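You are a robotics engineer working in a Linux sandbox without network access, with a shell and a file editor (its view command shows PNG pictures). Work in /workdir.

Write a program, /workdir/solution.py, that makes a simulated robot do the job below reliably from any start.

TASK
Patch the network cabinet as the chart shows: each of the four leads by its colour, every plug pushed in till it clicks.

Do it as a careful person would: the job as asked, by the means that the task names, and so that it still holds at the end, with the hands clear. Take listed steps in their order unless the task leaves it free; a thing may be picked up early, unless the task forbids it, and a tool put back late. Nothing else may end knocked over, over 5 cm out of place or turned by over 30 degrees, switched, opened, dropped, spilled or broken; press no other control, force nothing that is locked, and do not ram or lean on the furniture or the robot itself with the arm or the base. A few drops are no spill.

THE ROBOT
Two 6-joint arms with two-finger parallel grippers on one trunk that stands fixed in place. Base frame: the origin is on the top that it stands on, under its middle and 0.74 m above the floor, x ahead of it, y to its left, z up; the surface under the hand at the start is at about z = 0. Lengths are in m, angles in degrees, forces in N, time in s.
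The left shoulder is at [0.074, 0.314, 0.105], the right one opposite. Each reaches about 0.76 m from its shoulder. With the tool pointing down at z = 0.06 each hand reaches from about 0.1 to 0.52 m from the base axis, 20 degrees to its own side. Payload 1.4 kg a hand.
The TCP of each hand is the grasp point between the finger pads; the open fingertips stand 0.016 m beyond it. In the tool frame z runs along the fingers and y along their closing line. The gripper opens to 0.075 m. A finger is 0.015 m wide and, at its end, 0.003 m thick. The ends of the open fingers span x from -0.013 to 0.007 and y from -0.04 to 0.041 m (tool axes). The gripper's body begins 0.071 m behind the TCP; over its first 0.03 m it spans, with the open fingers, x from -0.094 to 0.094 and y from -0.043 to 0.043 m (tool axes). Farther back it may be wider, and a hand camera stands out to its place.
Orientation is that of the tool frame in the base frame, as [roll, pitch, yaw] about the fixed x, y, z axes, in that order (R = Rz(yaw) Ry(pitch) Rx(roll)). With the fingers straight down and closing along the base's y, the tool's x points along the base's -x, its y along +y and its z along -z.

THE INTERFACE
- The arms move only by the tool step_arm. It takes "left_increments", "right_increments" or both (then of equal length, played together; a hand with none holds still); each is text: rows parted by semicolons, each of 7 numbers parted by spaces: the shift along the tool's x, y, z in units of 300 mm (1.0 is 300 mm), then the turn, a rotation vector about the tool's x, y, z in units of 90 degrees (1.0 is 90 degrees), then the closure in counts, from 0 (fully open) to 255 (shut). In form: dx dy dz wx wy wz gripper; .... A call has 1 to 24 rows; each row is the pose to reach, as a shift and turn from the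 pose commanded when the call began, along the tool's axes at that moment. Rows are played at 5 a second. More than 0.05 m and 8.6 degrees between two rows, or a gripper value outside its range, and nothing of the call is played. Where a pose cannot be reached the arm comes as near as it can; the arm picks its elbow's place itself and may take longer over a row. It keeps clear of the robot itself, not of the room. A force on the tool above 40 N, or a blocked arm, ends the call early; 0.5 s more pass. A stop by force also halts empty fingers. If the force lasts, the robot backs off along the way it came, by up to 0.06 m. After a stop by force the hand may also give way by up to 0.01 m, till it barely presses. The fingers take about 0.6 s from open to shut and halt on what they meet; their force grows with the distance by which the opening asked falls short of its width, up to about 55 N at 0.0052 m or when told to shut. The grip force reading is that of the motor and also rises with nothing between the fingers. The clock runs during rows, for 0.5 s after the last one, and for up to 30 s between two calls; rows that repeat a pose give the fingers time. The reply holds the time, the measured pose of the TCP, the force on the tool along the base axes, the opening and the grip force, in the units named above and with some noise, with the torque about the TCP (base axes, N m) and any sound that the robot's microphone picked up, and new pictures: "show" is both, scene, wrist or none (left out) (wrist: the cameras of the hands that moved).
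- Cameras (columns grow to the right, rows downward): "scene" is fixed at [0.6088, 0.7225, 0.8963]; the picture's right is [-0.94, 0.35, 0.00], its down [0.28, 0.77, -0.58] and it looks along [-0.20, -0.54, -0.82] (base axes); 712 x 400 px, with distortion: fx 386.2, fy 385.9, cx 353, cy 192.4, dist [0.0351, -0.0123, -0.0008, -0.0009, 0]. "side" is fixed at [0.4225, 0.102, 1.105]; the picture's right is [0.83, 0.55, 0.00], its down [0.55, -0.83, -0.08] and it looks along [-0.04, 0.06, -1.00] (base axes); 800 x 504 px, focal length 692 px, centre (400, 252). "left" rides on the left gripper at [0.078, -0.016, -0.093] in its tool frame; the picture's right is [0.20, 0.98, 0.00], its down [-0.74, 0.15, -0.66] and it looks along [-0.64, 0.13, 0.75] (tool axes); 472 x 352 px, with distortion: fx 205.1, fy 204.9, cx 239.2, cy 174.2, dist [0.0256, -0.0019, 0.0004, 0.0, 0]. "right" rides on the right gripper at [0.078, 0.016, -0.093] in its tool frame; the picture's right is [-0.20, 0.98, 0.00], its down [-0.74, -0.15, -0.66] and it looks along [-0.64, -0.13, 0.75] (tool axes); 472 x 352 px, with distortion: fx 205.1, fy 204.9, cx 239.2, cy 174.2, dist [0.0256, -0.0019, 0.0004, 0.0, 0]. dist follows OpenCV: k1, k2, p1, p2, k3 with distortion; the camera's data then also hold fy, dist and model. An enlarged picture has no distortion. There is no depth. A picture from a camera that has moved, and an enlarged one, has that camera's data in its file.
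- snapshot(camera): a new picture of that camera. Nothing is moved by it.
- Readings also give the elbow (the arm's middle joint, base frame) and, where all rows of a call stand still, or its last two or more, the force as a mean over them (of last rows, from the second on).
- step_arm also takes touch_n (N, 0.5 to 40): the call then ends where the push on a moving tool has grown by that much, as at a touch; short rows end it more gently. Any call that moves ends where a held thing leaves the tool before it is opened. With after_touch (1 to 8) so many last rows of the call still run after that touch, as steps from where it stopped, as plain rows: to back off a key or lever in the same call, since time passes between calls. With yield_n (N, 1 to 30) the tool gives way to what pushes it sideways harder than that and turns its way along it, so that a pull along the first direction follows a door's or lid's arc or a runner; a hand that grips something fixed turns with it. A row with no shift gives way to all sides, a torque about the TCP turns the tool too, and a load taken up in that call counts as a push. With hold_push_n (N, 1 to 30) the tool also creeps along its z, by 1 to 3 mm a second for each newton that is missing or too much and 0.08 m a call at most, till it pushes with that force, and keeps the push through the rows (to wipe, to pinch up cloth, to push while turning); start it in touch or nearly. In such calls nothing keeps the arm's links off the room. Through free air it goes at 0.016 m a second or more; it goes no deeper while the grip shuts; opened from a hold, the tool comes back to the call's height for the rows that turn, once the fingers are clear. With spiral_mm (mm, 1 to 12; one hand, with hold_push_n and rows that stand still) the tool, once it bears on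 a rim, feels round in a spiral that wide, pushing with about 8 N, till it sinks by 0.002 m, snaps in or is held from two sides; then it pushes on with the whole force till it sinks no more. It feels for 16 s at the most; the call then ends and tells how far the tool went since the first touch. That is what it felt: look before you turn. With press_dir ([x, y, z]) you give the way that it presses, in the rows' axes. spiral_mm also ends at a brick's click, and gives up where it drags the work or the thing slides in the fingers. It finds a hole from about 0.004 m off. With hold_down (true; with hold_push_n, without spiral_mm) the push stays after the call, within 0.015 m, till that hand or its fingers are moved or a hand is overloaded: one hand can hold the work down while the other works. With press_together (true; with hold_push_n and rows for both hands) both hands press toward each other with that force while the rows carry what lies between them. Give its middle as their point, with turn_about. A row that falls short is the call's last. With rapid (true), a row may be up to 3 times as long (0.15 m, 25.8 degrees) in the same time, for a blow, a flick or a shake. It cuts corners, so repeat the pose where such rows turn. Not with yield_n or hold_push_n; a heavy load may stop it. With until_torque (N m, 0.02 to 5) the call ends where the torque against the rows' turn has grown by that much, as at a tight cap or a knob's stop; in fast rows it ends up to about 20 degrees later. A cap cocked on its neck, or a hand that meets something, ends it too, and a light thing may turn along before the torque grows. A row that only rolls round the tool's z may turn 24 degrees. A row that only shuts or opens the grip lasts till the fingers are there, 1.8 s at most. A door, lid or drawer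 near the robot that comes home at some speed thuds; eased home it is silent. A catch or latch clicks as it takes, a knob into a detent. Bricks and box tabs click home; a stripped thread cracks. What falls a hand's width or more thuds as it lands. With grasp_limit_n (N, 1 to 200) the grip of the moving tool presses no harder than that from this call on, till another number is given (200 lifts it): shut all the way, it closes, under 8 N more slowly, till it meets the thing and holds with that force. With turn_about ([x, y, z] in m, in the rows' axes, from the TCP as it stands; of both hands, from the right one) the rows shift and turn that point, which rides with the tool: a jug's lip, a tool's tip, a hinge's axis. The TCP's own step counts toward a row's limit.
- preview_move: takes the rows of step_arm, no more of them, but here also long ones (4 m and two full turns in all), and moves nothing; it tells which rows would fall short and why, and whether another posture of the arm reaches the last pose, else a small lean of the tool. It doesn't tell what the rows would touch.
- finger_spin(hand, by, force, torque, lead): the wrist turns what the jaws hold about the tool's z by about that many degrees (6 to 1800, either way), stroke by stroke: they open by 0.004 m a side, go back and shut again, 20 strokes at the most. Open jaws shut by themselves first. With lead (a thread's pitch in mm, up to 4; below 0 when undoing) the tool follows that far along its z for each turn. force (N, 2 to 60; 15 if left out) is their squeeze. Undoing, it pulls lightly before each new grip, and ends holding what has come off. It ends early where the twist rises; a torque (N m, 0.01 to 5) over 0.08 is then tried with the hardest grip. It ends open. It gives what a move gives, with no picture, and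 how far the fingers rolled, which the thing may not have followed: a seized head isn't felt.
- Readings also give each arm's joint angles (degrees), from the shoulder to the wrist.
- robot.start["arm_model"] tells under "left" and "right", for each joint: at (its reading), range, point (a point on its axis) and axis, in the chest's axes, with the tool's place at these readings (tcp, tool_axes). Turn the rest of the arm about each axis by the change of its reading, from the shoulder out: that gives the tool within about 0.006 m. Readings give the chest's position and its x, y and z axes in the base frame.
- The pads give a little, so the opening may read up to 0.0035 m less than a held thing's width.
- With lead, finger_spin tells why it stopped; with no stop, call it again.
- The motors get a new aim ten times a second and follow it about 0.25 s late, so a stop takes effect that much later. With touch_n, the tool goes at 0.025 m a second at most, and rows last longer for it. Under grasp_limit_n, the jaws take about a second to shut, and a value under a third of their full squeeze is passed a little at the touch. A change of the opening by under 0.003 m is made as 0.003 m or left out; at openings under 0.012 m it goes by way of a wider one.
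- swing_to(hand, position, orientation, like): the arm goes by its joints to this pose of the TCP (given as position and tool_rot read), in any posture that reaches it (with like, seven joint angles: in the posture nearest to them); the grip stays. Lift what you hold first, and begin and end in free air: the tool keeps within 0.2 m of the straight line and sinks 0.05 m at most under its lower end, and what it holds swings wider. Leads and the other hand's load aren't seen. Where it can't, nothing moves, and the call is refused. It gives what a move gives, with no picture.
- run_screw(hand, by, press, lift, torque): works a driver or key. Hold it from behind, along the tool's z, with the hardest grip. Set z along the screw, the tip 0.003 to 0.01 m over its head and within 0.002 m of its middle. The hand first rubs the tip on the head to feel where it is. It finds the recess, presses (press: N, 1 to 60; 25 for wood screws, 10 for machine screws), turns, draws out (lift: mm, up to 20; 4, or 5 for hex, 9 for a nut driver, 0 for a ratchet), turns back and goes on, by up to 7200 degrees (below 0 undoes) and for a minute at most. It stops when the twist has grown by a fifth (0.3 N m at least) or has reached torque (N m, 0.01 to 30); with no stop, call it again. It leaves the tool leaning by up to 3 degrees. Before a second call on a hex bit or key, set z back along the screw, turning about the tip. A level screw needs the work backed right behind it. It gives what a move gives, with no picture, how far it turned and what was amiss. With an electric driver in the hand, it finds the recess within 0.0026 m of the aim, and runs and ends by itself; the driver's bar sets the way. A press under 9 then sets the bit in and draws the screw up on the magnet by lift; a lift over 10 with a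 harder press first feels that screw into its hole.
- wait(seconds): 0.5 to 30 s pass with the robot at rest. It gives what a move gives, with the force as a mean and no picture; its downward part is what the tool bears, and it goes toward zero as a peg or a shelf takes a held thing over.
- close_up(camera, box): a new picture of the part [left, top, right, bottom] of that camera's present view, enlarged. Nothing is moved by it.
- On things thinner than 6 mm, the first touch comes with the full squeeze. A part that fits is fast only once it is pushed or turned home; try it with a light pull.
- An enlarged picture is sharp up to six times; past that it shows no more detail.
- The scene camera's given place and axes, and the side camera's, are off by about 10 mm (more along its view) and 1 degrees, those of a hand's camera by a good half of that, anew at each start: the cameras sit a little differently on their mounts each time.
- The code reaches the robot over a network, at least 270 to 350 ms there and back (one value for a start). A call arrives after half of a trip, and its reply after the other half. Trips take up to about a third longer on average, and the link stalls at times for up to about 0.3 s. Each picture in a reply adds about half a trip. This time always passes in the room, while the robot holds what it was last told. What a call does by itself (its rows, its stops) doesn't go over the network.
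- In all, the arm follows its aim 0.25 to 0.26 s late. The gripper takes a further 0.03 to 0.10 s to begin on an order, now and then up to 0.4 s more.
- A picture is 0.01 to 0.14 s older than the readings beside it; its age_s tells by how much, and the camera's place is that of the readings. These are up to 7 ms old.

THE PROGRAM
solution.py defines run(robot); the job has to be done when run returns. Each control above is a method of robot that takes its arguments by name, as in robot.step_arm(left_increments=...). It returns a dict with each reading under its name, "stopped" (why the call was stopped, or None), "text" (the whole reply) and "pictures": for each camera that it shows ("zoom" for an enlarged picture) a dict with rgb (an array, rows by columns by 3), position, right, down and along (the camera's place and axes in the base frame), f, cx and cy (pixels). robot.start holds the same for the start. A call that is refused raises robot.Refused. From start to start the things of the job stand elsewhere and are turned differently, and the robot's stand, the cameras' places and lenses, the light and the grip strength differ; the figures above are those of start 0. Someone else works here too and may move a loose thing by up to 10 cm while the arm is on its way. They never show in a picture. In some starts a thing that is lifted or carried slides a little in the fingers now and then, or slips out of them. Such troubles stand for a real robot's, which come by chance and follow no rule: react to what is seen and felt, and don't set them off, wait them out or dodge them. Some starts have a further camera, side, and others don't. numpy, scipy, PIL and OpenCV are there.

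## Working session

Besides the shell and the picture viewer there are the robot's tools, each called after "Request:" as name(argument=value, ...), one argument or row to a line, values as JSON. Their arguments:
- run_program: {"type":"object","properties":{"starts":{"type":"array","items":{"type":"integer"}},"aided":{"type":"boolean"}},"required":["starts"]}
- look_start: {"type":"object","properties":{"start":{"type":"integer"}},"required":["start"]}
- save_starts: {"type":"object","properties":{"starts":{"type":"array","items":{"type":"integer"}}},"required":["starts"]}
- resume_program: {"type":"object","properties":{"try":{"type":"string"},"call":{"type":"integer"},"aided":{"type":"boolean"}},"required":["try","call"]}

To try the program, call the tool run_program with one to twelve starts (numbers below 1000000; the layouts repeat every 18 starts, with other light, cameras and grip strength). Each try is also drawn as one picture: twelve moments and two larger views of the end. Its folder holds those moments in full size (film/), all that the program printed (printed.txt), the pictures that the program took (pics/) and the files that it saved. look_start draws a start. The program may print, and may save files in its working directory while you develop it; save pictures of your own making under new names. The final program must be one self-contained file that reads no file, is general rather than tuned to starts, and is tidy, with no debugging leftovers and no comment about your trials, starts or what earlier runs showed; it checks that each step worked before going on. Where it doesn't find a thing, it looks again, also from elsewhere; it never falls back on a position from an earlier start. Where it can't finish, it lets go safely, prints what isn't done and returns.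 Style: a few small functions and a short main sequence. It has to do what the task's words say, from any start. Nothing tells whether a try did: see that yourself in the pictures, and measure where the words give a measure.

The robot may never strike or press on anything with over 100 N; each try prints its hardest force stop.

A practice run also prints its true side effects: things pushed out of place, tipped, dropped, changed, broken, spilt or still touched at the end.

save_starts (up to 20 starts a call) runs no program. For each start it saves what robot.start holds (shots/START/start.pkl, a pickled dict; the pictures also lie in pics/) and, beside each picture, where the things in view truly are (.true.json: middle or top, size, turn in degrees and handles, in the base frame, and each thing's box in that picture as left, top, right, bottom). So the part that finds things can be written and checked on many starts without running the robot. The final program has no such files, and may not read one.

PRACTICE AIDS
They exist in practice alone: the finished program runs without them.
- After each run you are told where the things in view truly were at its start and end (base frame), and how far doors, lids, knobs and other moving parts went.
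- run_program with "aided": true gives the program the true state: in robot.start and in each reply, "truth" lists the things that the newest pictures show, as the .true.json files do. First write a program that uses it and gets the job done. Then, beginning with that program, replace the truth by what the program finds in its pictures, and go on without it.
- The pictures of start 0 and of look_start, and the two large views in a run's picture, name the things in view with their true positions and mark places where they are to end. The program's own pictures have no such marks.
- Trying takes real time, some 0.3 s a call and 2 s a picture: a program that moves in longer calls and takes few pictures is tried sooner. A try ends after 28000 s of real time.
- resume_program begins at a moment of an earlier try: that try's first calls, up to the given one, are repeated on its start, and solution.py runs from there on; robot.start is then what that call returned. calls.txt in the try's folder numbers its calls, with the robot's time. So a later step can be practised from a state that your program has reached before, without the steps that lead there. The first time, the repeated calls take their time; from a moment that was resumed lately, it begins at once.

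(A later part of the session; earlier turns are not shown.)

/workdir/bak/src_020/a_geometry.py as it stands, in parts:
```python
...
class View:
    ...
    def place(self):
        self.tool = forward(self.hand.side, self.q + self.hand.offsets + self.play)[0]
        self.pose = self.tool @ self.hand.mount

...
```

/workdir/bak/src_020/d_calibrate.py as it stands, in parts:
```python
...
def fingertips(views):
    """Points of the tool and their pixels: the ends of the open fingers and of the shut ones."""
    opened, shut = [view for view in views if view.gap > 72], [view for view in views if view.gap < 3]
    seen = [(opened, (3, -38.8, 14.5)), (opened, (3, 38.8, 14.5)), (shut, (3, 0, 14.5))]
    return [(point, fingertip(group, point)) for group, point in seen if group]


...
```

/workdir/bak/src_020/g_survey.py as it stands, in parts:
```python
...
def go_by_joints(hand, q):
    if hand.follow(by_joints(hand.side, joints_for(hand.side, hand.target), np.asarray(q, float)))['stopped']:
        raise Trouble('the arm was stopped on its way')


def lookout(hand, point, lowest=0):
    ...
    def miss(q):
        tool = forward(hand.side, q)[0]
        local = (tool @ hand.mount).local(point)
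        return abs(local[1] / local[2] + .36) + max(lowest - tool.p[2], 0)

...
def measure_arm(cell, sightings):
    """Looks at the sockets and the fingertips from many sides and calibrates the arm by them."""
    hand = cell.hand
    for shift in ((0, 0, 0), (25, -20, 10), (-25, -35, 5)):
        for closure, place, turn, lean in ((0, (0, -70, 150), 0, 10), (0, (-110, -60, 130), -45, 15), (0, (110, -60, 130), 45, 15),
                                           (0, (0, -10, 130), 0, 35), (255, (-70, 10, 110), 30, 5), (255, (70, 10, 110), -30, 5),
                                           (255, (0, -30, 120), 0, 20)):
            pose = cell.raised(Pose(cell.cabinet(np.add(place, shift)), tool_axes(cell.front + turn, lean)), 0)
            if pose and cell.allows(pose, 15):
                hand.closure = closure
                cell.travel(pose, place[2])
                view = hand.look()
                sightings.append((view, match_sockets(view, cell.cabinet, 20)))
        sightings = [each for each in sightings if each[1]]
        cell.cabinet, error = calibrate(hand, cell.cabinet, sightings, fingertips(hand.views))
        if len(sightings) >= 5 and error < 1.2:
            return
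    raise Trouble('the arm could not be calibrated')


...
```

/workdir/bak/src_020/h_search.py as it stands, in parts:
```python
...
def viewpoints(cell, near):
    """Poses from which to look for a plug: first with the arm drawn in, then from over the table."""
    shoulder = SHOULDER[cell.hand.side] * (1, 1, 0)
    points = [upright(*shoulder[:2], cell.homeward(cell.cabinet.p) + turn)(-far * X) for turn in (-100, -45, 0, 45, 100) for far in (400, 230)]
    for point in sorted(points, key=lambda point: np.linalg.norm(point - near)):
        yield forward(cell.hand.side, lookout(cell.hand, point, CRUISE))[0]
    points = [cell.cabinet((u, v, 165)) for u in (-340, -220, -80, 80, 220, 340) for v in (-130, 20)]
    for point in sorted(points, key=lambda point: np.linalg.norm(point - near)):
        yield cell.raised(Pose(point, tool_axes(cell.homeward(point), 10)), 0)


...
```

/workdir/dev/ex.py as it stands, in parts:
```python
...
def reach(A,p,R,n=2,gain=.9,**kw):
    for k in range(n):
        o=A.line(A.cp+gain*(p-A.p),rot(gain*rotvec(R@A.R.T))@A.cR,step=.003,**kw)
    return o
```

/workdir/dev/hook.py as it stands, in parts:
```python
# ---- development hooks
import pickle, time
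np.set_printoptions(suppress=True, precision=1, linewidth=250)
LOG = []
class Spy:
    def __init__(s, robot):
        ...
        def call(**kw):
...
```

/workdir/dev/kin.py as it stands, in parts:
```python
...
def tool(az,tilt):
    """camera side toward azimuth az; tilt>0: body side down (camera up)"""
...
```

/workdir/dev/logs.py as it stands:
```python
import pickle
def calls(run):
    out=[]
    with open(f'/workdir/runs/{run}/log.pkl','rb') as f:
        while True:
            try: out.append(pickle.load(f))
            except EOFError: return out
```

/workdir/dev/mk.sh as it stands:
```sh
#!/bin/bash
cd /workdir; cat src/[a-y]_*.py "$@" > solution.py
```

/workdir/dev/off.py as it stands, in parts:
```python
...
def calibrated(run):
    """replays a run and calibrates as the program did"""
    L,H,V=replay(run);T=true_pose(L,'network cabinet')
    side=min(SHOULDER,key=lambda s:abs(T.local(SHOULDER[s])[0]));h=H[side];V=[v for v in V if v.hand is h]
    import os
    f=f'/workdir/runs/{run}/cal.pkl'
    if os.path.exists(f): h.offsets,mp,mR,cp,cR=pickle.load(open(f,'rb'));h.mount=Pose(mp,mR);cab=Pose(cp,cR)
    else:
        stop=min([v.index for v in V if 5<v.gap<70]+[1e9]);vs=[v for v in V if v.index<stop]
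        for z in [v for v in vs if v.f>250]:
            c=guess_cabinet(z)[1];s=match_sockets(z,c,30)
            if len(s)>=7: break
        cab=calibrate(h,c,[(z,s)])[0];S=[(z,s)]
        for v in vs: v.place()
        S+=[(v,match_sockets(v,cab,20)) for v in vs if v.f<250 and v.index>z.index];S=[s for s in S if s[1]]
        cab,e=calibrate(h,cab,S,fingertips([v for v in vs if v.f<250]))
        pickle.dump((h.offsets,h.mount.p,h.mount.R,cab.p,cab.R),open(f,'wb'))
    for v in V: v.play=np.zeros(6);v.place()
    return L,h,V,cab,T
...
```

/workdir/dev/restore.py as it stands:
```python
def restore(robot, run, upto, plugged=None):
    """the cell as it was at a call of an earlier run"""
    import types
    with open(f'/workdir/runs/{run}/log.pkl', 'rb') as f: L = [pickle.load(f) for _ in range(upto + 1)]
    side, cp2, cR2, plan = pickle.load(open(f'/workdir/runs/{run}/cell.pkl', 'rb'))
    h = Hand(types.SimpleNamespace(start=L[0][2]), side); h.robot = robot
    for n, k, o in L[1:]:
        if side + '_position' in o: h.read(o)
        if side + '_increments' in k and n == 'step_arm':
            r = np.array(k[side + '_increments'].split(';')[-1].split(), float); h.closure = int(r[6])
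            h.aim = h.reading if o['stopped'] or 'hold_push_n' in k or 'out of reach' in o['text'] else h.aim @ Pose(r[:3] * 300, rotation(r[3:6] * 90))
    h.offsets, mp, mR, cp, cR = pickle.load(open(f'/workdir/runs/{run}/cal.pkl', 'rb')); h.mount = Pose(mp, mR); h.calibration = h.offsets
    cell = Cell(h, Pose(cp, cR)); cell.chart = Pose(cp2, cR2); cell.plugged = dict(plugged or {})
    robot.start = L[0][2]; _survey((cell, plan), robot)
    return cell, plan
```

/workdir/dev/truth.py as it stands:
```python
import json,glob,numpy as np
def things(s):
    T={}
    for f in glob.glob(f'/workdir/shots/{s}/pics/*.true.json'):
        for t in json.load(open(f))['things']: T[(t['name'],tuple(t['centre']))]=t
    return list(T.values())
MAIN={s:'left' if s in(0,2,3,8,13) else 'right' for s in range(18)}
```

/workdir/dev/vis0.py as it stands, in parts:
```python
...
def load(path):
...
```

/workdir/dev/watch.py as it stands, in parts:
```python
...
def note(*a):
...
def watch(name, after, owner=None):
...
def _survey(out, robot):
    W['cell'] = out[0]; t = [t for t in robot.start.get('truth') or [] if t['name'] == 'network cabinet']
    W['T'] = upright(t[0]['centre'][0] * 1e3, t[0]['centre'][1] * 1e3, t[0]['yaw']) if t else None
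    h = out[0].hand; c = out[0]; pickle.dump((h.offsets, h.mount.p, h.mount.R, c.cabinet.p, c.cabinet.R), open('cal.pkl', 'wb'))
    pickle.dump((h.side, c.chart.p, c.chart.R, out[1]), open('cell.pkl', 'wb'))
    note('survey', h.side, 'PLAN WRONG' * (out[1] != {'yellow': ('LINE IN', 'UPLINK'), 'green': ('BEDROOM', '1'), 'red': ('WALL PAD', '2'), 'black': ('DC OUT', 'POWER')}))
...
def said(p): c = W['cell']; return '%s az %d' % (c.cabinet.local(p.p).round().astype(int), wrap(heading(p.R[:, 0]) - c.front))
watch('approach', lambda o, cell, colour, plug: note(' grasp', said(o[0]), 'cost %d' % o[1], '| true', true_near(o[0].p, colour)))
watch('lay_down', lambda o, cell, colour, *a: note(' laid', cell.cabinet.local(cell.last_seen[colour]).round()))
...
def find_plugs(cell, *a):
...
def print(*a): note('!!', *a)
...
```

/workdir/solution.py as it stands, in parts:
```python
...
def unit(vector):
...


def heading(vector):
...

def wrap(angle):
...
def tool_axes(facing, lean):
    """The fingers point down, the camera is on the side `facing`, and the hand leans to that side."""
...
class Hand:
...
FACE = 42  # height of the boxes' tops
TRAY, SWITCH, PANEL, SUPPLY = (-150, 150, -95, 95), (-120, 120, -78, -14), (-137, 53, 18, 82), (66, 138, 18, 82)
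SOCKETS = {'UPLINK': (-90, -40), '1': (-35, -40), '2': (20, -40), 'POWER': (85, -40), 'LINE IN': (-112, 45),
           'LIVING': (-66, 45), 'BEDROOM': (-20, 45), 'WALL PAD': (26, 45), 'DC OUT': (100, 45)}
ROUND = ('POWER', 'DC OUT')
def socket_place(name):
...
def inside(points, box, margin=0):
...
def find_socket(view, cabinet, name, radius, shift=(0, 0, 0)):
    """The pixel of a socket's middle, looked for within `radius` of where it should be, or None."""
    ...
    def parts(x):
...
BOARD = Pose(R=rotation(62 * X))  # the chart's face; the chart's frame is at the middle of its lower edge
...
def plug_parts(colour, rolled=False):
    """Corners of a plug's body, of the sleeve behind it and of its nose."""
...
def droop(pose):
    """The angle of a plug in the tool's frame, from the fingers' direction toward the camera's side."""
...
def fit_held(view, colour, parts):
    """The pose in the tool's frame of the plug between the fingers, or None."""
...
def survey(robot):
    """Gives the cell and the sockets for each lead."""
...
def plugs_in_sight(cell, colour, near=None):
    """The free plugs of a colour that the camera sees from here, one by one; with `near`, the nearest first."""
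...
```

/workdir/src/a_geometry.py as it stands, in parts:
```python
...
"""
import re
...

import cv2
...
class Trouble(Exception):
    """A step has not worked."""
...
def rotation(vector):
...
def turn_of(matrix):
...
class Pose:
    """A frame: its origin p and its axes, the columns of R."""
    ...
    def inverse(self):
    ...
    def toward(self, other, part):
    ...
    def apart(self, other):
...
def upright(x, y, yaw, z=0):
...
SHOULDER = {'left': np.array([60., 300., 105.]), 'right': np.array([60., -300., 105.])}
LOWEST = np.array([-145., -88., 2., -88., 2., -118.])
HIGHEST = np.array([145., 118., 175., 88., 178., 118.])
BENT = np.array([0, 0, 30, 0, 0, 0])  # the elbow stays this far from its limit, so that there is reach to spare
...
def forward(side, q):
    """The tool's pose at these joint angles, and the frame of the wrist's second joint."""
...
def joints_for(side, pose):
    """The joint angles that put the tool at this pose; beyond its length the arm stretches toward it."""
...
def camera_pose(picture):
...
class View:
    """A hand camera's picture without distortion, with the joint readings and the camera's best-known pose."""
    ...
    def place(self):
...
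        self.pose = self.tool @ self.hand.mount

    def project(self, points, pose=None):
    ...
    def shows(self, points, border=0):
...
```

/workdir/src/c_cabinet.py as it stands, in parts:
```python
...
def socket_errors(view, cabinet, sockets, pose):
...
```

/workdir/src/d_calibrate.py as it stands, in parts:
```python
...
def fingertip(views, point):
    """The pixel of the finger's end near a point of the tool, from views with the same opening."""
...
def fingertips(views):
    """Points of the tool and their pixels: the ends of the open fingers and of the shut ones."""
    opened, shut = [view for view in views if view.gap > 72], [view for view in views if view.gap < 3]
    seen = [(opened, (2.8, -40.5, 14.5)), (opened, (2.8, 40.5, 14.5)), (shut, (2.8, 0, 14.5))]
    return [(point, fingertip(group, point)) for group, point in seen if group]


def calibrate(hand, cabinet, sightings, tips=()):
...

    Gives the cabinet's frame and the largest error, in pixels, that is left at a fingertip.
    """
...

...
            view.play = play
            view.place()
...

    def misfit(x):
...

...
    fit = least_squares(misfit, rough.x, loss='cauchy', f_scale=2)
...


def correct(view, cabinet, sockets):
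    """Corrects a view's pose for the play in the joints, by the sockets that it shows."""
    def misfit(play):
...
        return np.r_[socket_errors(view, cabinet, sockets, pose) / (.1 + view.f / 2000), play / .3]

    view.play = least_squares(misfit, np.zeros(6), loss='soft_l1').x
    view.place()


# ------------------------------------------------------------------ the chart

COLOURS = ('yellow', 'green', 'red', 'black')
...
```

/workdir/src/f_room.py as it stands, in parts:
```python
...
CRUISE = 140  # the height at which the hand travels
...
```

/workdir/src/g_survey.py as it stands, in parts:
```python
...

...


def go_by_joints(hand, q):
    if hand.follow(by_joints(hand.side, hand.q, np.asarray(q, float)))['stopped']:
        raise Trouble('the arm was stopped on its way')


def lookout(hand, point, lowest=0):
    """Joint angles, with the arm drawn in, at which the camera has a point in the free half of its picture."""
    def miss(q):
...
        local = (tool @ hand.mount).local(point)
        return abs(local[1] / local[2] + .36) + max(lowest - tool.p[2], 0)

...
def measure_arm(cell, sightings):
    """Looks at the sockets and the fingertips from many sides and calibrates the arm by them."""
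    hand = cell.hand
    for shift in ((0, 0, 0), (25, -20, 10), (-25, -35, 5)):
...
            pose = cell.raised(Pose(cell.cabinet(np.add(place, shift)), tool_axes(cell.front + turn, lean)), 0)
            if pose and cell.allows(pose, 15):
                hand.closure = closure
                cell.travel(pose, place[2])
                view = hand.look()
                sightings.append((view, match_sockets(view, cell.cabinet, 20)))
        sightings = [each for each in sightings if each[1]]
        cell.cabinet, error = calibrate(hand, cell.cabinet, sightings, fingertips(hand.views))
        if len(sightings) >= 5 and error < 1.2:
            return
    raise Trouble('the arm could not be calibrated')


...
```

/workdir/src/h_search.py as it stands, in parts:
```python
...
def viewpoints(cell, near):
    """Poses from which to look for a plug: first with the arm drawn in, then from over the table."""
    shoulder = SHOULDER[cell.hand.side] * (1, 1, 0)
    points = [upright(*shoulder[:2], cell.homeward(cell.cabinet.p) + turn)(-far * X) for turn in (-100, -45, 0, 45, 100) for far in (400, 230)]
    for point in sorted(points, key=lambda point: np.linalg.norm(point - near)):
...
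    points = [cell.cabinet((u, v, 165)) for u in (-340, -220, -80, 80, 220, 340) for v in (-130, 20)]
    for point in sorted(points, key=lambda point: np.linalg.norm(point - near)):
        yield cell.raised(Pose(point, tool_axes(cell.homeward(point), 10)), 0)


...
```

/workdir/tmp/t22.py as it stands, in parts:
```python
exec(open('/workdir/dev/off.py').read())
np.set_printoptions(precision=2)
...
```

```bash
cd /workdir && python3 - <<'E'
import re
def sub(f,a,b):
    s=open(f).read(); assert s.count(a)==1,(f,a,s.count(a)); open(f,'w').write(s.replace(a,b))
g='src/a_geometry.py'
sub(g,"from itertools import islice\n","import re\nfrom itertools import islice, product\n")
sub(g,"self.tool = forward(self.hand.side, self.q + self.hand.offsets + self.play)[0]","self.tool = self.hand.tool_at(self.q + self.play)")
d='src/d_calibrate.py'
sub(d,"(opened, (3, -38.8, 14.5)), (opened, (3, 38.8, 14.5)), (shut, (3, 0, 14.5))","(opened, (2.8, -40.5, 14.5)), (opened, (2.8, 40.5, 14.5)), (shut, (2.8, 0, 14.5))")
s=open(d).read();a=s.index('def calibrate(');b=s.index('# ------------------------------------------------------------------ the chart')
s=s[:a]+'''def calibrate(hand, cabinet, sightings, tips=()):
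    """Fits the joints' offsets, the camera's seat, the arm's seat and the cabinet's place to the sockets and fingertips seen.

    Gives the cabinet's frame and the largest error, in pixels, that is left at a fingertip.
    """
    spread = np.r_[1, 1, 1, 4, 1.5, 3, 8, 8, 8, .6, .6, .6, .6, .6, 8, 100, 100, 100, np.full(6 * len(sightings), .2)]
    shoulder = Pose(SHOULDER[hand.side])

    def adopt(x):
        hand.offsets, hand.mount = x[:6], hand.given_mount @ Pose(x[6:9], rotation(x[9:12]))
        hand.base = shoulder @ Pose(x[14] * Z, rotation((*x[12:14], 0))) @ shoulder.inverse()
        for (view, _), play in zip(sightings, x[18:].reshape(-1, 6)):
            view.play = play
            view.place()
        return cabinet @ upright(*x[15:18])

    def misfit(x):
        frame = adopt(x)
        errors = [hand.views[0].project(point, hand.mount) - pixel for point, pixel in tips]
        errors += [socket_errors(view, frame, sockets, view.pose) for view, sockets in sightings]
        return np.r_[np.concatenate(errors) / .2, x / spread]

    rough = least_squares(misfit, np.zeros(len(spread)), loss='soft_l1')
    fit = least_squares(misfit, rough.x, loss='cauchy', f_scale=2)
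    return adopt(fit.x), .2 * abs(fit.fun[:2 * len(tips)]).max(initial=0)


def correct(view, cabinet, sockets):
    """Corrects a view's pose for the play in the joints, by the sockets that it shows."""
    def misfit(play):
        pose = view.hand.tool_at(view.q + play) @ view.hand.mount
        return np.r_[socket_errors(view, cabinet, sockets, pose) / (.1 + view.f / 2000), play / .3]

    view.play = least_squares(misfit, np.zeros(6), loss='soft_l1').x
    view.place()


'''+s[b:]
open(d,'w').write(s)
v='src/g_survey.py'
sub(v,"by_joints(hand.side, joints_for(hand.side, hand.target), np.asarray(q, float))","by_joints(hand.side, hand.q, np.asarray(q, float))")
sub(v,"tool = forward(hand.side, q)[0]","tool = hand.tool_at(q)")
sub(v,"""        for closure, place, turn, lean in ((0, (0, -70, 150), 0, 10), (0, (-110, -60, 130), -45, 15), (0, (110, -60, 130), 45, 15),
                                           (0, (0, -10, 130), 0, 35), (255, (-70, 10, 110), 30, 5), (255, (70, 10, 110), -30, 5),
                                           (255, (0, -30, 120), 0, 20)):
""","        for closure, place, turn, lean in STUDY:\n")
sub(v,"""def go_by_joints(""","""STUDY = ((0, (0, -70, 150), 0, 10), (0, (-110, -60, 130), -45, 15), (0, (-120, 0, 120), -85, 5), (0, (0, -10, 130), 0, 35),
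         (0, (110, -60, 130), 45, 15), (255, (120, 0, 120), 85, 5), (255, (70, 10, 110), -30, 5), (255, (-70, 10, 110), 30, 5),
         (255, (0, -30, 120), 0, 20), (255, (0, 20, 110), 0, -15))  # poses over the cabinet: closure, place, turn and lean


def go_by_joints(""")
sub('src/h_search.py',"yield forward(cell.hand.side, lookout(cell.hand, point, CRUISE))[0]","yield cell.hand.tool_at(lookout(cell.hand, point, CRUISE))")
E
cat > src/b_hand.py <<'E'


# ------------------------------------------------------------------ a hand

PINCH = np.array([-2, 0, 11])  # where the fingers hold a plug that they took from a surface
FINGERTIPS = np.array([(0, -8, 10), (0, 8, 10)])
STIFFNESS = 1.2  # N for each mm by which the hand is held back from its aim


class Hand:
    """Moves one arm and takes its pictures. Poses are true ones; joint angles are those of the motors."""

    def __init__(self, robot, side):
        self.robot, self.side = robot, side
        self.base, self.offsets = Pose(), np.zeros(6)
        self.closure, self.clicked, self.load = 0, False, FINGERTIPS
        self.read(robot.start)
        self.aim = self.reading
        self.whole = robot.start['pictures'][side]
        self.mount = self.given_mount = self.reading.inverse() @ camera_pose(self.whole)
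        self.views = [View(self, self.whole)]

    def call(self, control, **arguments):
        try:
            return getattr(self.robot, control)(**arguments)
        except self.robot.Refused as refusal:
            raise Trouble('the robot refuses: %s' % refusal)

    def read(self, reply):
        roll, pitch, yaw = reply[self.side + '_tool_rot']
        axes = rotation(yaw * Z) @ rotation(pitch * Y) @ rotation(roll * X)
        self.reading = Pose(1000 * np.array(reply[self.side + '_position']), axes)
        self.gap, self.squeeze = 1000 * reply[self.side + '_finger_gap'], reply[self.side + '_grip_force']
        self.force = np.array(reply[self.side + '_contact_force'])
        self.clicked |= bool(reply.get('heard')) and 'thud' not in str(reply['heard'])
        return reply

    def tool_at(self, q):
        return self.base @ forward(self.side, q + self.offsets)[0]

    def joints(self, pose):
        return joints_for(self.side, self.base.inverse() @ pose) - self.offsets

    @property
    def q(self):
        """The joint angles that the arm is told to have."""
        return joints_for(self.side, self.aim)

    @property
    def target(self):
        return self.tool_at(self.q)

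    @property
    def pose(self):
        return self.tool_at(joints_for(self.side, self.reading))

    def margin(self, pose):
        """How far the joints are from their limits at this pose; below 0 it is out of reach."""
        q = self.joints(pose)
        return min((q - LOWEST - BENT).min(), (HIGHEST - q).min())

    def rows(self, path):
        """A list of joint angles as the argument of a move, and the aim at its end."""
        aims = [forward(self.side, np.clip(q, LOWEST + .5, HIGHEST - .5))[0] for q in path]
        steps = [self.aim.inverse() @ aim for aim in aims]
        rows = [' '.join('%.5f' % value for value in (*step.p / 300, *turn_of(step.R) / 90)) + ' %d' % self.closure for step in steps]
        return {self.side + '_increments': ';'.join(rows)}, aims[-1]

    def follow(self, path, **options):
        """Plays a list of joint angles, one a row, and gives the last reply."""
        for first in range(0, len(path), 24):
            rows, aim = self.rows(path[first:first + 24])
            reply = self.read(self.call('step_arm', **rows, **options))
            if reply['stopped'] or 'out of reach' in reply['text'] and self.reading.apart(aim)[0] > 4:
                self.aim = self.reading
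                break
            self.aim = aim
        return reply

    def reaches(self, way, poses):
        """Whether the arm would get to these poses, after a list of joint angles, without meeting the robot itself."""
        way = way[::-(len(way) // (24 - len(poses)) + 1)][::-1]
        text = self.call('preview_move', **self.rows(way + [self.joints(pose) for pose in poses])[0])['text']
        short = re.search(r'fall short: row ([\d, ]+)', text)
        return not short or int(re.findall(r'\d+', short[1])[-1]) <= len(way)

    def trace(self, poses, **options):
        return self.follow([self.joints(pose) for pose in poses], **options)

    def line(self, goal, step=25, **options):
        return self.trace(straight(self.target, goal, step), **options)

    def settle(self, goal, within=.8, tries=4):
        """Makes up for the soft joints until the tool is at the goal."""
        for _ in range(tries):
            pose, target = self.pose, self.target
            if np.linalg.norm(goal(PINCH) - pose(PINCH)) < within and pose.apart(goal)[1] < 1.5:
                return
            if pose.apart(target)[0] > 16:
                raise Trouble('the hand is held up by something')
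            self.line(Pose(target.p + goal.p - pose.p, goal.R @ pose.R.T @ target.R))

    def ease(self):
        """Stops pressing down."""
        self.line(self.target + max(self.pose.p[2] - self.target.p[2], 0) * Z, 10)

    def grip(self, gap, force=200):
        self.closure = int(np.clip(255 * (1 - gap / 75), 0, 255))
        return self.follow([self.q] * 2, grasp_limit_n=force)

    def look(self, at=None, zoom=1):
        """The camera's whole picture, or the part around a point enlarged."""
        if at is None:
            self.views.append(View(self, self.call('snapshot', camera=self.side)['pictures'][self.side]))
            return self.views[-1]
        size = np.array(self.whole['rgb'].shape[1::-1])
        local = (self.pose @ self.mount).local(at)
        middle = np.array([self.whole['cx'], self.whole['cy']]) + self.whole['f'] * local[:2] / local[2]
        corner = np.clip(middle - size / zoom / 2, 0, size - size / zoom)
        box = [float(value) for value in (*corner, *corner + size / zoom)]
        return View(self, self.call('close_up', camera=self.side, box=box)['pictures']['zoom'])


def straight(start, goal, step, turn=7):
    """Poses along a straight line, at most `step` and `turn` apart."""
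    length, angle = start.apart(goal)
    count = int(max(length / step, angle / turn)) + 1
    return [start.toward(goal, (i + 1) / count) for i in range(count)]


def by_joints(side, start, goal, step=35, turn=7.5):
    """Joint angles evenly from start to goal, so close that the tool's poses are at most `step` and `turn` apart."""
    poses = [forward(side, q)[0] for q in np.linspace(start, goal, 9)]
    length, angle = 8 * np.max([a.apart(b) for a, b in zip(poses, poses[1:])], axis=0)
    return list(np.linspace(start, goal, int(max(length / step, angle / turn)) + 2)[1:])
E
cat > tmp/t27.py <<'E'
import sys;sys.path[:0]=['/workdir/dev']
from logs import calls
seen={}
for run in ('020_start1','020_start13','020_start2','020_start5'):
    for i,(n,k,o) in enumerate(calls(run)):
        if n!='step_arm': continue
        for l in o['text'].split('\n'):
            if not l.startswith(('left_','right_','chest','time')):
                import re;key=re.sub(r'[-\d.]+','#',l)[:70];seen.setdefault(key,[0,run[9:],i,l[:330]])[0]+=1
for v in seen.values(): print(*v)
E
python3 tmp/t27.py
```

```text
471 1 1 left joints allow a turn about the tool's z of: [120.0, -120.0]
460 1 4 right joints allow a turn about the tool's z of: [120.0, -120.0]
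15 1 49 stopped in row 4 (right hand): the force on the tool changed by as much as was asked; the commanded pose now lies on the row's line, as far along as the tool got
2 1 54 right hand out of reach, approached as far as the arm can: row 19 (row 19: the arm would meet the robot's body; short by 0.021 m and 0.0 degrees)
20 13 38 stopped in row 4 (left hand): the force on the tool changed by as much as was asked; the commanded pose now lies on the row's line, as far along as the tool got
12 13 62 the left tool went since the first touch: [-0.0004, -0.0026, 0.0004]
8 13 72 heard: snap
5 13 72 stopped in row 10 (left hand): it sank and bears again, or is held from two sides; the commanded pose is now the measured one
16 13 120 left hand out of reach, approached as far as the arm can: row 8 (row 8: the arm would meet the robot's body; short by 0.004 m and 0.0 degrees)
424 13 142 stops so far: 1, the hardest at 49 N
4 13 142 stopped in row 7 (left hand): the force on the tool passed its limit at 49 N (the readings are from after the stop); the commanded pose is now the measured one
1 2 413 heard: thud
4 5 77 the right tool went since the first touch: [0.0008, 0.0021, 0.0001]
3 5 87 stopped in row 10 (right hand): it sank and bears again, or is held from two sides; the commanded pose is now the measured one
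3 5 340 stopped in row 3 (right hand): the force on the tool passed its limit at 42 N (the readings are from after the stop); the commanded pose is now the measured one
```

```bash
cd /workdir && cat > src/f_room.py <<'E'


# ------------------------------------------------------------------ moving about

BALLS = np.array([(-25, 0, -10, 10), (-55, 0, -30, 13), (-83, -30, -52, 15), (-83, 30, -52, 15), (-45, -25, -75, 25),
                  (-45, 25, -75, 25), (0, -25, -80, 20), (0, 25, -80, 20), (-35, 0, -120, 45), (50, 0, -100, 18),
                  (88, -12, -100, 18), (88, 12, -100, 18), (-44, 0, -166, 42)], float)  # the hand: centre and radius
CRUISE = 140  # the height at which the empty hand travels
LOW = 50  # a plug is carried as low as it can be from here up, so that the lead does not drag the other plug along


def finger_edges(gap):
    """Points along the outer faces of the two fingers, in the tool's frame."""
    z = np.arange(14., -45, -3)
    rear, out = np.interp(z, (-50, -32, 16), (-90, -51, -5)), gap / 2 + np.interp(z, (-59, -12, 16), (27, 7.5, 3))
    return np.vstack([np.column_stack([6 + part * (rear - 6), sign * out, z]) for part in (0, .33, .67, 1) for sign in (1, -1)])


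class Cell:
    """The working arm and what is known of the things around it."""

    def __init__(self, hand, cabinet):
        self.hand, self.cabinet, self.chart = hand, cabinet, None
        self.plugged, self.last_seen, self.failed = {}, {}, []

    @property
    def front(self):
        """The heading from the cabinet's back to its front."""
        return heading(-self.cabinet.R[:, 1])

    def homeward(self, point):
        """The heading from a point to the shoulder."""
        return heading(SHOULDER[self.hand.side] - point)

    def socket(self, name):
        return self.cabinet(socket_place(name))

    def boxes(self):
        """The things on the table to keep clear of, each as a frame and the limits of a box in it."""
        boxes = [(Pose(), (-45, 45, -45, 45, 0, 60)), (Pose(), (-30, 30, -30, 30, 0, 900))]
        boxes += [(Pose(shoulder), (-40, 40, -40, 40, -105, 30)) for shoulder in SHOULDER.values()]
        walls = (-150, 150, -95, -92), (-150, 150, 92, 95), (-150, -147, -95, 95), (147, 150, -95, 95)
        boxes += [(self.cabinet, (*wall, 0, 25)) for wall in walls] + [(self.cabinet, (*box, 0, FACE)) for box in (SWITCH, PANEL, SUPPLY)]
        boxes += [(self.cabinet @ Pose(socket_place(name)), (-7, 7, -6, 6, 0, 50)) for name in self.plugged]
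        return boxes + ([(self.chart @ BOARD, (-225, 225, 0, 315, -150, 8))] if self.chart else [])

    def room(self, points):
        """How far these points are from the nearest thing on the table."""
        gaps = []
        for frame, limits in self.boxes():
            local = frame.local(points)
            gaps.append(np.linalg.norm(np.maximum(np.maximum(limits[::2] - local, local - limits[1::2]), 0), axis=-1))
        return np.min(gaps, axis=0)

    def clearance(self, path):
        """The least room around the hand, but for its fingertips, and the wrist along a list of joint angles."""
        frames = [forward(self.hand.side, q + self.hand.offsets) for q in path]
        points = self.hand.base([[*tool(BALLS[:, :3]), wrist((-74, 0, 0))] for tool, wrist in frames])
        return (np.minimum(self.room(points), points[..., 2]) - np.r_[BALLS[:, 3], 40]).min()

    def allows(self, pose, room=2):
        return self.hand.margin(pose) > 1.5 and self.clearance([self.hand.joints(pose)]) > room

    def raised(self, pose, height, inward=0):
        """The pose lifted to a height and drawn toward the shoulder, leaning outward as far as the arm needs."""
        out = unit((pose.p - SHOULDER[self.hand.side]) * (1, 1, 0))
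        place = pose.p + max(height - pose.p[2], 0) * Z - inward * out
        for lean in (0, 5, -5, 10, -10, 15, 20, 25, 30, 40, 50):
            lifted = Pose(place, rotation(lean * np.cross(out, Z)) @ pose.R)
            if self.hand.margin(lifted) > 1:
                return lifted
        return None

    def route(self, goal, lowest=CRUISE):
        """Joint angles up, across and down to the goal, with the arm drawn in where the chart is in the way; or None."""
        hand, start = self.hand, self.hand.target
        enough = min(20, self.clearance([hand.q, hand.joints(goal)]) - 1)
        best = (min(0, enough - 1), None)
        for (first, last), height in product(((0, 0), (0, 70), (70, 0), (70, 70), (70, 150), (150, 70), (150, 150), (230, 230)),
                                             range(lowest, CRUISE + 16, 15)):
            stops = start, *(self.raised(pose, height, inward) for pose, inward in ((start, 0), (start, first), (goal, last), (goal, 0))), goal
            stops = [hand.joints(stop) for stop in stops if stop]
            legs = [by_joints(hand.side, a, b, 25) if abs(a - b).max() > .05 else [] for a, b in zip(stops, stops[1:])]
            across = [hand.tool_at(q)(hand.load) for q in sum(legs[1:-1], stops[1:2])]
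            path = sum(legs, []) or stops[-1:]
            room = self.clearance(path)
            if self.room(across).min() > 12 and room > best[0]:
                best = (room, path)
                if room > enough:
                    break
        return best[1]

    def can_go(self, poses, lowest=CRUISE):
        """Whether there is a way to the first of these poses, and the robot can then go through them."""
        way = self.route(poses[0], lowest)
        return bool(way) and self.hand.reaches(way[:-1], poses)

    def travel(self, goal, lowest=CRUISE):
        hand = self.hand
        for _ in range(3):
            way = self.route(goal, lowest)
            if not way:
                raise Trouble('the way is blocked')
            if hand.follow(way)['stopped']:
                raise Trouble('the arm was stopped on its way')
            if hand.pose.apart(goal)[0] < 9:
                return
            hand.aim, lowest = hand.reading, lowest * (hand.pose.apart(goal)[0] > 40)
        raise Trouble('the arm does not get where it is sent')
E
cat > src/i_handle.py <<'E'


# ------------------------------------------------------------------ taking a plug

LIGHT, FIRM = 4, 50  # grips: a plug can turn in the light one
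OPEN = 28  # the fingers' gap around a plug
AWKWARD = 20  # a grasp that costs more only serves to lay the plug anew


def pinching(point, axes):
    """The tool's pose with its pinch at a point."""
    return Pose(point - axes @ PINCH, axes)


class Grasp:
    """A way to take a lying plug. It is cheap with the camera over the nose and the hand about upright."""

    def __init__(self, reverse, skew, lean, aside, along, gap):
        self.turn, self.lean, self.aside, self.along, self.gap = reverse + skew, lean, aside, along, gap
        self.cost = (reverse / 6 + max(2.2 * lean, -lean / 2) + 1.2 * abs(aside) + abs(skew) / 2.5 + 2.5 * (along + 6)
                     + (OPEN - gap) * (.6 + abs(skew) / 10))

    def pose(self, plug):
        facing = heading(plug.R[:, 0]) + self.turn
        return pinching(plug(self.along * X), rotation(self.aside * upright(0, 0, facing).R[:, 0]) @ tool_axes(facing, self.lean))


GRASPS = sorted((Grasp(*each) for each in product((0, 180), (0, -14, 14, -28, 28), (0, -10, 6, -22, 14, 26, 38),
                                                   (0, -8, 8, -17, 17), (-6, 8), (OPEN, 21))), key=lambda grasp: grasp.cost)


def grasps(cell, plug):
    """The grasps of a plug for which there is room and that have not failed on it before, the best first."""
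    for room in (3, .5):
        for grasp in GRASPS:
            pose = grasp.pose(plug)
            tried = sum(np.less(pose.apart(each), (7, 11)).all() for each in cell.failed)
            if (tried < 2 and cell.room(pose(finger_edges(grasp.gap))).min() > room and cell.allows(pose, -5)
                    and cell.allows(pose + 25 * Z)):
                yield grasp


def best_grasp(cell, plug):
    """The best grasp that the arm can get to, or None."""
    refused = []
    for grasp in grasps(cell, plug):
        pose = grasp.pose(plug)
        if len(refused) < 25 and all(pose.apart(each)[1] > 15 for each in refused):
            if cell.can_go([pose + 25 * Z, pose], LOW):
                return grasp
            refused.append(pose)
    return None


def approach(cell, colour, plug, grasp):
    """Brings the open fingers over a plug. Gives the plug's pose as seen from there, and the grasp."""
    hand = cell.hand
    for _ in range(5):
        pose, hand.closure = grasp.pose(plug), closure_for(grasp.gap)
        hover = pose + 35 * Z if cell.allows(pose + 35 * Z) else pose + 25 * Z
        cell.travel(hover, CRUISE if hand.pose.apart(hover)[0] > 40 else 0)
        plug = next(plugs_in_sight(cell, colour, plug.p), None)
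        if not plug:
            raise Trouble('the plug is no longer where it was')
        cell.last_seen[colour] = plug.p
        grasp = best_grasp(cell, plug)
        if not grasp:
            raise Trouble('the plug cannot be reached')
        if np.less(grasp.pose(plug).apart(pose), (9, 20)).all():
            return plug, grasp
    raise Trouble('the plug does not stay where it is seen')


def take(cell, plug, grasp):
    """Sets the fingers down around a plug, grips it and lifts it."""
    hand, pose = cell.hand, grasp.pose(plug)
    cell.failed.append(pose)
    hand.closure = closure_for(grasp.gap)
    hand.line(pose + 25 * Z)
    hand.line(pose + 14 * Z)
    hand.settle(pose + 14 * Z, 1.2, 3)
    hand.line(hand.target + (-19 * Z), 5, touch_n=8)
    hand.ease()
    if hand.pose.p[2] > pose.p[2] + 7:
        raise Trouble('the fingers do not get down to the plug')
    hand.grip(0, FIRM)
    hand.line(hand.target + 20 * Z, 10)
    if not 9 < hand.gap < 19:
        raise Trouble('the fingers have missed the plug')
    hand.load = np.array([*FINGERTIPS, *pose.local(plug([33 * X, -24 * X]))])
    cell.failed.pop()


def let_go(hand):
    hand.grip(OPEN)
    hand.load = FINGERTIPS
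    hand.line(hand.target @ Pose(-35 * Z), 10)


def lay_down(cell, colour, axes, nose, height=8):
    """Lays the held plug beside the cabinet where it is easy to take. At the tool's `axes` its nose has the heading `nose`."""
    hand, last = cell.hand, cell.last_seen[colour]
    anchors = [cell.socket(name) for name, each in cell.plugged.items() if each == colour]
    places = [cell.cabinet((u, v, height)) for u in range(-300, 301, 20) for v in range(-240, 91, 30)]
    places = [place for place in places if np.linalg.norm(place - last) > 25 and not inside(cell.cabinet.local(place), TRAY, 55)]
    options = [(np.linalg.norm(place - last) + .5 * abs(turn) + sum(3 * max(np.linalg.norm(place - each) - 200, 0) for each in anchors), turn, place)
               for place in places for turn in range(-180, 180, 15) if abs(wrap(nose + turn - cell.homeward(place))) < 70]
    for _, turn, place in sorted(options, key=lambda option: option[0]):
        goal, again = pinching(place, rotation(turn * Z) @ axes), pinching(place, tool_axes(nose + turn, 0))
        if (hand.margin(again + 35 * Z) > 15 and cell.allows(again, 15) and cell.allows(goal, -5) and cell.allows(goal + 25 * Z)
                and cell.room(place) > 45 and cell.can_go([goal + 20 * Z, goal, again], LOW - 15)):
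            cell.travel(goal + 20 * Z, LOW - 15)
            hand.line(goal, 5, touch_n=8)
            cell.last_seen[colour] = place
            break
    let_go(hand)


class Held:
    """The plug between the fingers: its pose in the tool's frame, as last seen."""

    def __init__(self, cell, colour):
        self.cell, self.hand, self.colour = cell, cell.hand, colour
        self.rolled = colour != 'black' and self.hand.gap < 12.3  # gripped by its broad faces
        self.parts = plug_parts(colour, self.rolled)
        self.measure()

    def measure(self):
        hand = self.hand
        self.pose = 9 < hand.gap < 15.5 and fit_held(hand.look(hand.pose((0, 0, 18)), 3.2), self.colour, self.parts)
        if not self.pose:
            raise Trouble('the plug does not sit well in the fingers')
        self.tip, self.angle = self.pose(self.parts[2][:, 0].max() * X), droop(self.pose)
        hand.load = np.array([*FINGERTIPS, self.tip, self.pose(-24 * X)])

    def tip_at(self, point, facing, tilt=0):
        """The tool's pose that has the plug's tip at a point and its nose `tilt` from straight down."""
        axes = tool_axes(facing, self.angle - tilt)
        return Pose(point - axes @ self.tip, axes)


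def fetch(cell, colour, name):
    """Finds a free plug of the lead and takes it. One that lies awkwardly is first laid anew."""
    for _ in range(4):
        plugs = find_plugs(cell, colour, cell.last_seen.get(colour, cell.cabinet(socket_place(name) * (9, 0, 0))))
        choices = [(plug, best_grasp(cell, plug)) for plug in plugs]
        choices = sorted((each for each in choices if each[1]), key=lambda each: each[1].cost + np.linalg.norm(each[0].p - cell.cabinet.p) / 4)
        if not choices:
            raise Trouble('the plug cannot be reached')
        plug, grasp = approach(cell, colour, *choices[0])
        take(cell, plug, grasp)
        if grasp.cost < AWKWARD:
            return Held(cell, colour)
        lay_down(cell, colour, grasp.pose(plug).R, heading(plug.R[:, 0]) + (grasp.turn + 90) % 180 - 90)
    raise Trouble('the plug keeps lying awkwardly')
E
cat > src/j_plug_in.py <<'E'


# ------------------------------------------------------------------ plugging in

NOSE_DOWN = 38  # the largest angle between the fingers and a plug at which it can be pushed in


def turning_path(cell, held, u, beyond):
    """Poses that set the plug's tip against the back of the switch and carry the hand over it, `beyond` past upright."""
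    back, tilt = cell.cabinet.R[:, 1], max(min(47 - 4 * held.rolled, held.angle - 12), held.angle - 48)
    start = held.tip_at(cell.cabinet((u, SWITCH[3] + 4 + held.rolled, FACE - 12)), cell.front, tilt)
    reach, path = start(PINCH) - start(held.tip), [start + 12 * back + 26 * Z, start]
    for part in (.25, .5, .75, 1):
        pinch = start(held.tip) + rotation(part * tilt * cell.cabinet.R[:, 0]) @ reach - beyond * part ** .5 * (back + .3 * Z)
        path.append(pinching(pinch, tool_axes(cell.front, 14 + (held.angle - tilt - 14) * (1 - part ** 2))))
    return path + [path[-1] + (beyond + 6) * back, path[-1] + (beyond + 8) * back + 26 * Z]


def loosen(hand):
    """Eases the grip until a plug can turn in it."""
    for _ in range(3):
        hand.grip(0, LIGHT)
        if hand.squeeze < 10:
            return
        hand.grip(0, FIRM)


def turn_nose_down(cell, held):
    """Turns the plug between the fingers until it points nearly along them."""
    hand, wish = cell.hand, 90 * np.sign(cell.cabinet.local(cell.last_seen[held.colour])[0])
    spots = sorted(range(-110, 111, 10), key=lambda u: abs(u - wish) - 6 * min([30] + [abs(u - SOCKETS[each][0]) for each in cell.plugged]))
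    for _ in range(4):
        if held.angle < NOSE_DOWN:
            return
        paths = (turning_path(cell, held, u, 11) for u in spots)
        path = next((path for path in paths if all(cell.allows(pose, -3) for pose in path) and cell.can_go(path, LOW)), None)
        if not path:
            break
        cell.travel(path[0], LOW)
        hand.settle(path[0], 1.5)
        loosen(hand)
        path = [pose + (hand.target.p - hand.pose.p) for pose in path]
        hand.trace(sum((straight(a, b, 4, 4) for a, b in zip([hand.target] + path[1:], path[1:])), []))
        hand.grip(0, FIRM)
        held.measure()
    raise Trouble('the plug cannot be turned nose down')


def locate_socket(cell, name):
    """Where the hand has to think the socket, by the sockets that its camera sees from here."""
    view = cell.hand.look()
    free = [each for each in SOCKETS if each not in cell.plugged and view.shows(cell.socket(each), 10)]
    sockets = {each: find_socket(view, cell.cabinet, each, 6) for each in free}
    sockets = {each: pixel for each, pixel in sockets.items() if pixel is not None}
    believed = view.tool
    if sockets:
        correct(view, cell.cabinet, sockets)
    return believed(view.tool.local(cell.socket(name)))


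def press(hand, force, **options):
    """Pushes straight down and tells whether something has clicked."""
    reply = hand.follow([hand.q] * 10, hold_push_n=force, press_dir=[float(part) for part in hand.aim.R.T @ -Z], **options)
    if not reply['stopped']:
        hand.aim = hand.reading + -max(hand.force[2], 0) / STIFFNESS * Z
        hand.ease()
    return hand.clicked


def insert(cell, held, name, attempt):
    """Lines the upright plug up over its socket and pushes it in. Tells whether it has clicked."""
    hand, socket = cell.hand, cell.socket(name)
    side = 90 * np.sign(SOCKETS[name][0]) * (-1) ** attempt
    turns = (side, -side) if held.rolled else (0, side / 3, -side / 3, side / 1.5, -side / 1.5) if name in ROUND else (0,)
    for turn in turns:
        over, home = (held.tip_at(socket + height * Z, cell.front + turn) for height in (15, -12))
        if cell.allows(over, -8) and cell.allows(home, -8) and cell.can_go([over, home], LOW):
            break
    else:
        raise Trouble('the socket is out of reach')
    cell.travel(over, LOW)
    hand.settle(over, 2)
    socket = locate_socket(cell, name)
    hand.settle(held.tip_at(socket + 4 * Z, cell.front + turn), .7)
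    hand.clicked = False
    hand.line(hand.target + (-9 * Z), 3, touch_n=5)
    if press(hand, 28, spiral_mm=5) or hand.pose(held.tip)[2] < socket[2] - 5 and press(hand, 30):
        return True
    hand.line(hand.target + (socket[2] + 18 - hand.pose(held.tip)[2]) * Z, 5)
    return False
E
cat > src/y_main.py <<'E'


# ------------------------------------------------------------------ the job

ORDER = ('green', 'red', 'yellow', 'black')


def free_hand(cell, colour):
    """Lays down what the fingers hold and lifts the hand clear."""
    hand = cell.hand
    try:
        hand.line(hand.target + 15 * Z, 8)
        if hand.closure == 255 and hand.gap > 8:
            return lay_down(cell, colour, tool_axes(0, -20), 0, 26)
    except Trouble as trouble:
        print('while laying the plug down: %s' % trouble)
    let_go(hand)


def connect(cell, colour, name):
    """Puts a free plug of the lead into a socket."""
    try:
        held = fetch(cell, colour, name)
        for attempt in range(3):
            turn_nose_down(cell, held)
            if insert(cell, held, name, attempt):
                cell.plugged[name] = colour
                return let_go(cell.hand)
            held.measure()
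        raise Trouble('the plug does not click in')
    except Trouble as trouble:
        print('%s plug for %s: %s' % (colour, name, trouble))
        free_hand(cell, colour)


def run(robot):
    cell, plan = survey(robot)
    for colour in ORDER:
        for name in plan[colour]:
            for _ in range(3):
                if name not in cell.plugged:
                    connect(cell, colour, name)
    cell.travel(cell.hand.tool_at(lookout(cell.hand, cell.cabinet.p, CRUISE)))
    print('not done:', [name for names in plan.values() for name in names if name not in cell.plugged])
E
python3 - <<'E'
def sub(f,a,b):
    s=open(f).read(); assert s.count(a)==1,(f,a,s.count(a)); open(f,'w').write(s.replace(a,b))
b='/workdir/src/b_hand.py'
sub(b,"self.closure = int(np.clip(255 * (1 - gap / 75), 0, 255))","self.closure = closure_for(gap)")
sub(b,"class Hand:",'''def closure_for(gap):
    return int(255 * (1 - gap / 75))


class Hand:''')
w='/workdir/dev/watch.py'
sub(w,"pickle.dump((h.offsets, h.mount.p, h.mount.R, c.cabinet.p, c.cabinet.R), open('cal.pkl', 'wb'))","pickle.dump((h.offsets, h.mount.p, h.mount.R, c.cabinet.p, c.cabinet.R, h.base.p, h.base.R), open('cal.pkl', 'wb'))")
sub(w,"""lambda o, cell, colour, plug: note(' grasp', said(o[0]), 'cost %d' % o[1],""","""lambda o, cell, colour, *a: note(' grasp', said(o[0]), 'cost %d' % o[1].cost, *([o[1].turn, o[1].lean, o[1].aside, o[1].along, o[1].gap] if o[1].cost else []),""")
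sub('/workdir/dev/restore.py',"h.offsets, mp, mR, cp, cR = pickle.load(open(f'/workdir/runs/{run}/cal.pkl', 'rb')); h.mount = Pose(mp, mR); h.calibration = h.offsets","h.offsets, mp, mR, cp, cR, bp, bR = pickle.load(open(f'/workdir/runs/{run}/cal.pkl', 'rb')); h.mount = Pose(mp, mR); h.base = Pose(bp, bR)")
sub('/workdir/dev/off.py',"if os.path.exists(f): h.offsets,mp,mR,cp,cR=pickle.load(open(f,'rb'));h.mount=Pose(mp,mR);cab=Pose(cp,cR)","if os.path.exists(f): h.offsets,mp,mR,cp,cR,*b=pickle.load(open(f,'rb'));h.mount=Pose(mp,mR);cab=Pose(cp,cR);h.base=Pose(*b)")
E
grep -n "forward(\|joints_for(" src/[c-y]*.py; dev/mk.sh dev/hook.py dev/watch.py; python3 -c "
import ast;ast.parse(open('/workdir/solution.py').read())"; python3 -m pyflakes solution.py 2>&1 | head
```

```text
src/f_room.py:57:        frames = [forward(self.hand.side, q + self.hand.offsets) for q in path]
python3.13: No module named pyflakes
```

```bash
cd /workdir && cat > tmp/t28.py <<'E'
exec(open('/workdir/dev/off.py').read())
from truth import things,MAIN
import time
class R:
    Refused=KeyError
    def preview_move(s,**k): return {'text':''}
def mock(s):
    r=R();r.start=pickle.load(open(f'/workdir/shots/{s}/start.pkl','rb'));h=Hand(r,MAIN[s]);T=things(s)
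    g=lambda n:[upright(t['centre'][0]*1e3,t['centre'][1]*1e3,t['yaw']) for t in T if t['name']==n]
    cell=Cell(h,g('network cabinet')[0]);cell.chart=g('patch chart')[0]@Pose((0,-74,0));h.aim=h.reading=h.tool_at(lookout(h,cell.cabinet.p,CRUISE))
    return cell,{c:[p@upright(0,0,-90,6) for p in g(c+' plug')] for c in COLOURS}
if __name__=='__main__':
  for s in range(18):
    cell,P=mock(s);t=time.time();out=[]
    for c in COLOURS:
        for p in P[c]:
            g=best_grasp(cell,p);out.append(c[0]+('%d'%g.cost if g else '-')+('(r%d)'%np.hypot(*p.p[:2]) if np.hypot(*p.p[:2])<135 else ''))
    t1=time.time()-t
    g=[];t=time.time()
    for u,az in((-168,-45),(-165,0),(-162,0),(-175,-90),(-170,-70),(168,140),(165,20)):
        x=best_grasp(cell,cell.cabinet@upright(u,0,-90+az,6));g.append('%d'%x.cost if x else '-')
    print(s,*out,'%.1fs | wall'%t1,*g,'%.1fs'%(time.time()-t))
E
python3 tmp/t28.py
```

```text
0 y0 y0 g26 g15 r0 r0(r122) b0 b0 0.1s | wall 65 97 22 30 35 69 75 1.6s
1 y0 y0 g5(r116) g0 r0 r0 b0 b0 0.1s | wall 65 13 9 30 35 69 75 1.3s
2 y31 y20 g0 g0 r0 r0 b0(r126) b11(r113) 0.1s | wall 65 13 9 30 35 69 75 1.2s
3 y0 y0 g9 g0 r0 r0 b0 b0 0.1s | wall 65 123 30 30 35 69 75 1.7s
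4 y0 y0 g20 g5 r0 r0 b0 b0 0.1s | wall 65 13 9 30 35 69 75 1.4s
5 y0 g0(r130) g0 r39 r56 b0 b0 0.2s | wall 65 13 9 30 35 80 105 1.5s
6 y0 y0 g0(r121) g0 r0 r0 b0 b9 0.1s | wall 66 13 9 30 35 69 88 1.4s
7 y0 y0 g0 g5(r128) r0 r0 b83 b83 1.0s | wall 65 13 9 30 35 69 105 1.4s
8 y15 y0 g31 g20 r0 r0 b0 b4(r93) 0.1s | wall 65 97 22 30 35 69 75 1.4s
9 y0 y0 g0 g0 r0 r0 b0 b0 0.1s | wall 65 97 30 30 35 69 88 1.5s
10 y0 y0 g0 g0 r26 r31 b9 b20 0.1s | wall 65 13 9 30 35 69 75 1.2s
11 y0 y0 g20(r104) g0 r0 r0 b0 b9 0.1s | wall 65 13 9 30 35 69 75 1.2s
12 y0 y0 g0 g0 r5 r20 b9 b20 0.1s | wall 66 13 9 30 35 69 105 1.3s
13 y0 y0 g0 g0 r0(r124) r40(r83) b0 b0 0.1s | wall 65 13 9 30 35 69 75 1.2s
14 y5 y0 g26 g20 r0 r0 b0 b0 0.1s | wall 65 13 9 30 35 69 75 1.2s
15 y0 y0 g0 g0 r0 r0 b18 b26 0.1s | wall 65 13 9 30 35 69 75 1.2s
16 y0(r114) y0 g5 g0 r0 r9 b0 b0 0.1s | wall 65 13 9 30 35 80 105 1.4s
17 y0 y0 g0 g0 r0 r0 b0 b0 0.1s | wall 65 13 9 30 35 69 75 1.2s
```

```bash
cd /workdir && python3 - <<'E'
def sub(f,a,b):
    s=open(f).read(); assert s.count(a)==1,(f,a,s.count(a)); open(f,'w').write(s.replace(a,b))
f='src/i_handle.py'
s=open(f).read();a=s.index('class Grasp:');b=s.index('def approach(')
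s=s[:a]+'''class Grasp:
    """A way to take a lying plug. It is cheap with the camera over the nose, the hand about upright and room to spare."""

    def __init__(self, reverse, skew, lean, aside, along, gap, room):
        self.turn, self.lean, self.aside, self.along, self.gap, self.room = reverse + skew, lean, aside, along, gap, room
        self.awkward = reverse or along > 0 or lean > 15  # it only serves to lay the plug anew
        self.cost = (35 * bool(self.awkward) + abs(lean) / 2 + max(lean, 0) / 2 + abs(aside) + max(along, 0) / 2 + abs(skew) / 2.5
                     + (OPEN - gap) * (.6 + abs(skew) / 10) + 10 * (3 - room))

    def pose(self, plug):
        facing = heading(plug.R[:, 0]) + self.turn
        return pinching(plug(self.along * X), rotation(self.aside * upright(0, 0, facing).R[:, 0]) @ tool_axes(facing, self.lean))


GRASPS = sorted((Grasp(*each) for each in product((0, 180), (0, -14, 14, -28, 28), (0, -10, 6, -22, 14, 26, 38),
                                                   (0, -8, 8, -17, 17), (-6, 8), (OPEN, 21), (3, .5))), key=lambda grasp: grasp.cost)


def best_grasp(cell, plug):
    """The cheapest grasp that has room, that the arm can get to and that has not failed twice; or None."""
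    refused = []
    for grasp in GRASPS:
        pose = grasp.pose(plug)
        if (len(refused) < 25 and all(pose.apart(each)[1] > 15 for each in refused)
                and sum(np.less(pose.apart(each), (7, 11)).all() for each in cell.failed) < 2
                and cell.room(pose(finger_edges(grasp.gap))).min() > grasp.room and cell.allows(pose, -5) and cell.allows(pose + 25 * Z)):
            if cell.can_go([pose + 25 * Z, pose], LOW):
                return grasp
            refused.append(pose)
    return None


'''+s[b:]
s=s.replace("AWKWARD = 20  # a grasp that costs more only serves to lay the plug anew\n","").replace("if grasp.cost < AWKWARD:","if not grasp.awkward:")
open(f,'w').write(s)
E
python3 tmp/t28.py | sed -n '1p;3p;6p;8p;14p'; dev/mk.sh dev/hook.py dev/watch.py
```

```text
0 y0 y0 g22 g13 r0 r0(r122) b0 b0 0.1s | wall 39 122 39 35 39 43 44 1.0s
2 y22 y14 g0 g0 r0 r0 b0(r126) b11(r113) 0.1s | wall 39 37 33 35 39 43 44 0.4s
5 y0 g0(r130) g0 r27 r36 b0 b0 0.2s | wall 39 37 33 35 39 49 52 0.5s
7 y0 y0 g0 g5(r128) r0 r0 b65 b70 1.0s | wall 39 37 33 35 39 43 44 0.4s
13 y0 y0 g0 g0 r0(r124) r36(r83) b0 b0 0.1s | wall 39 37 33 35 39 43 44 0.4s
```

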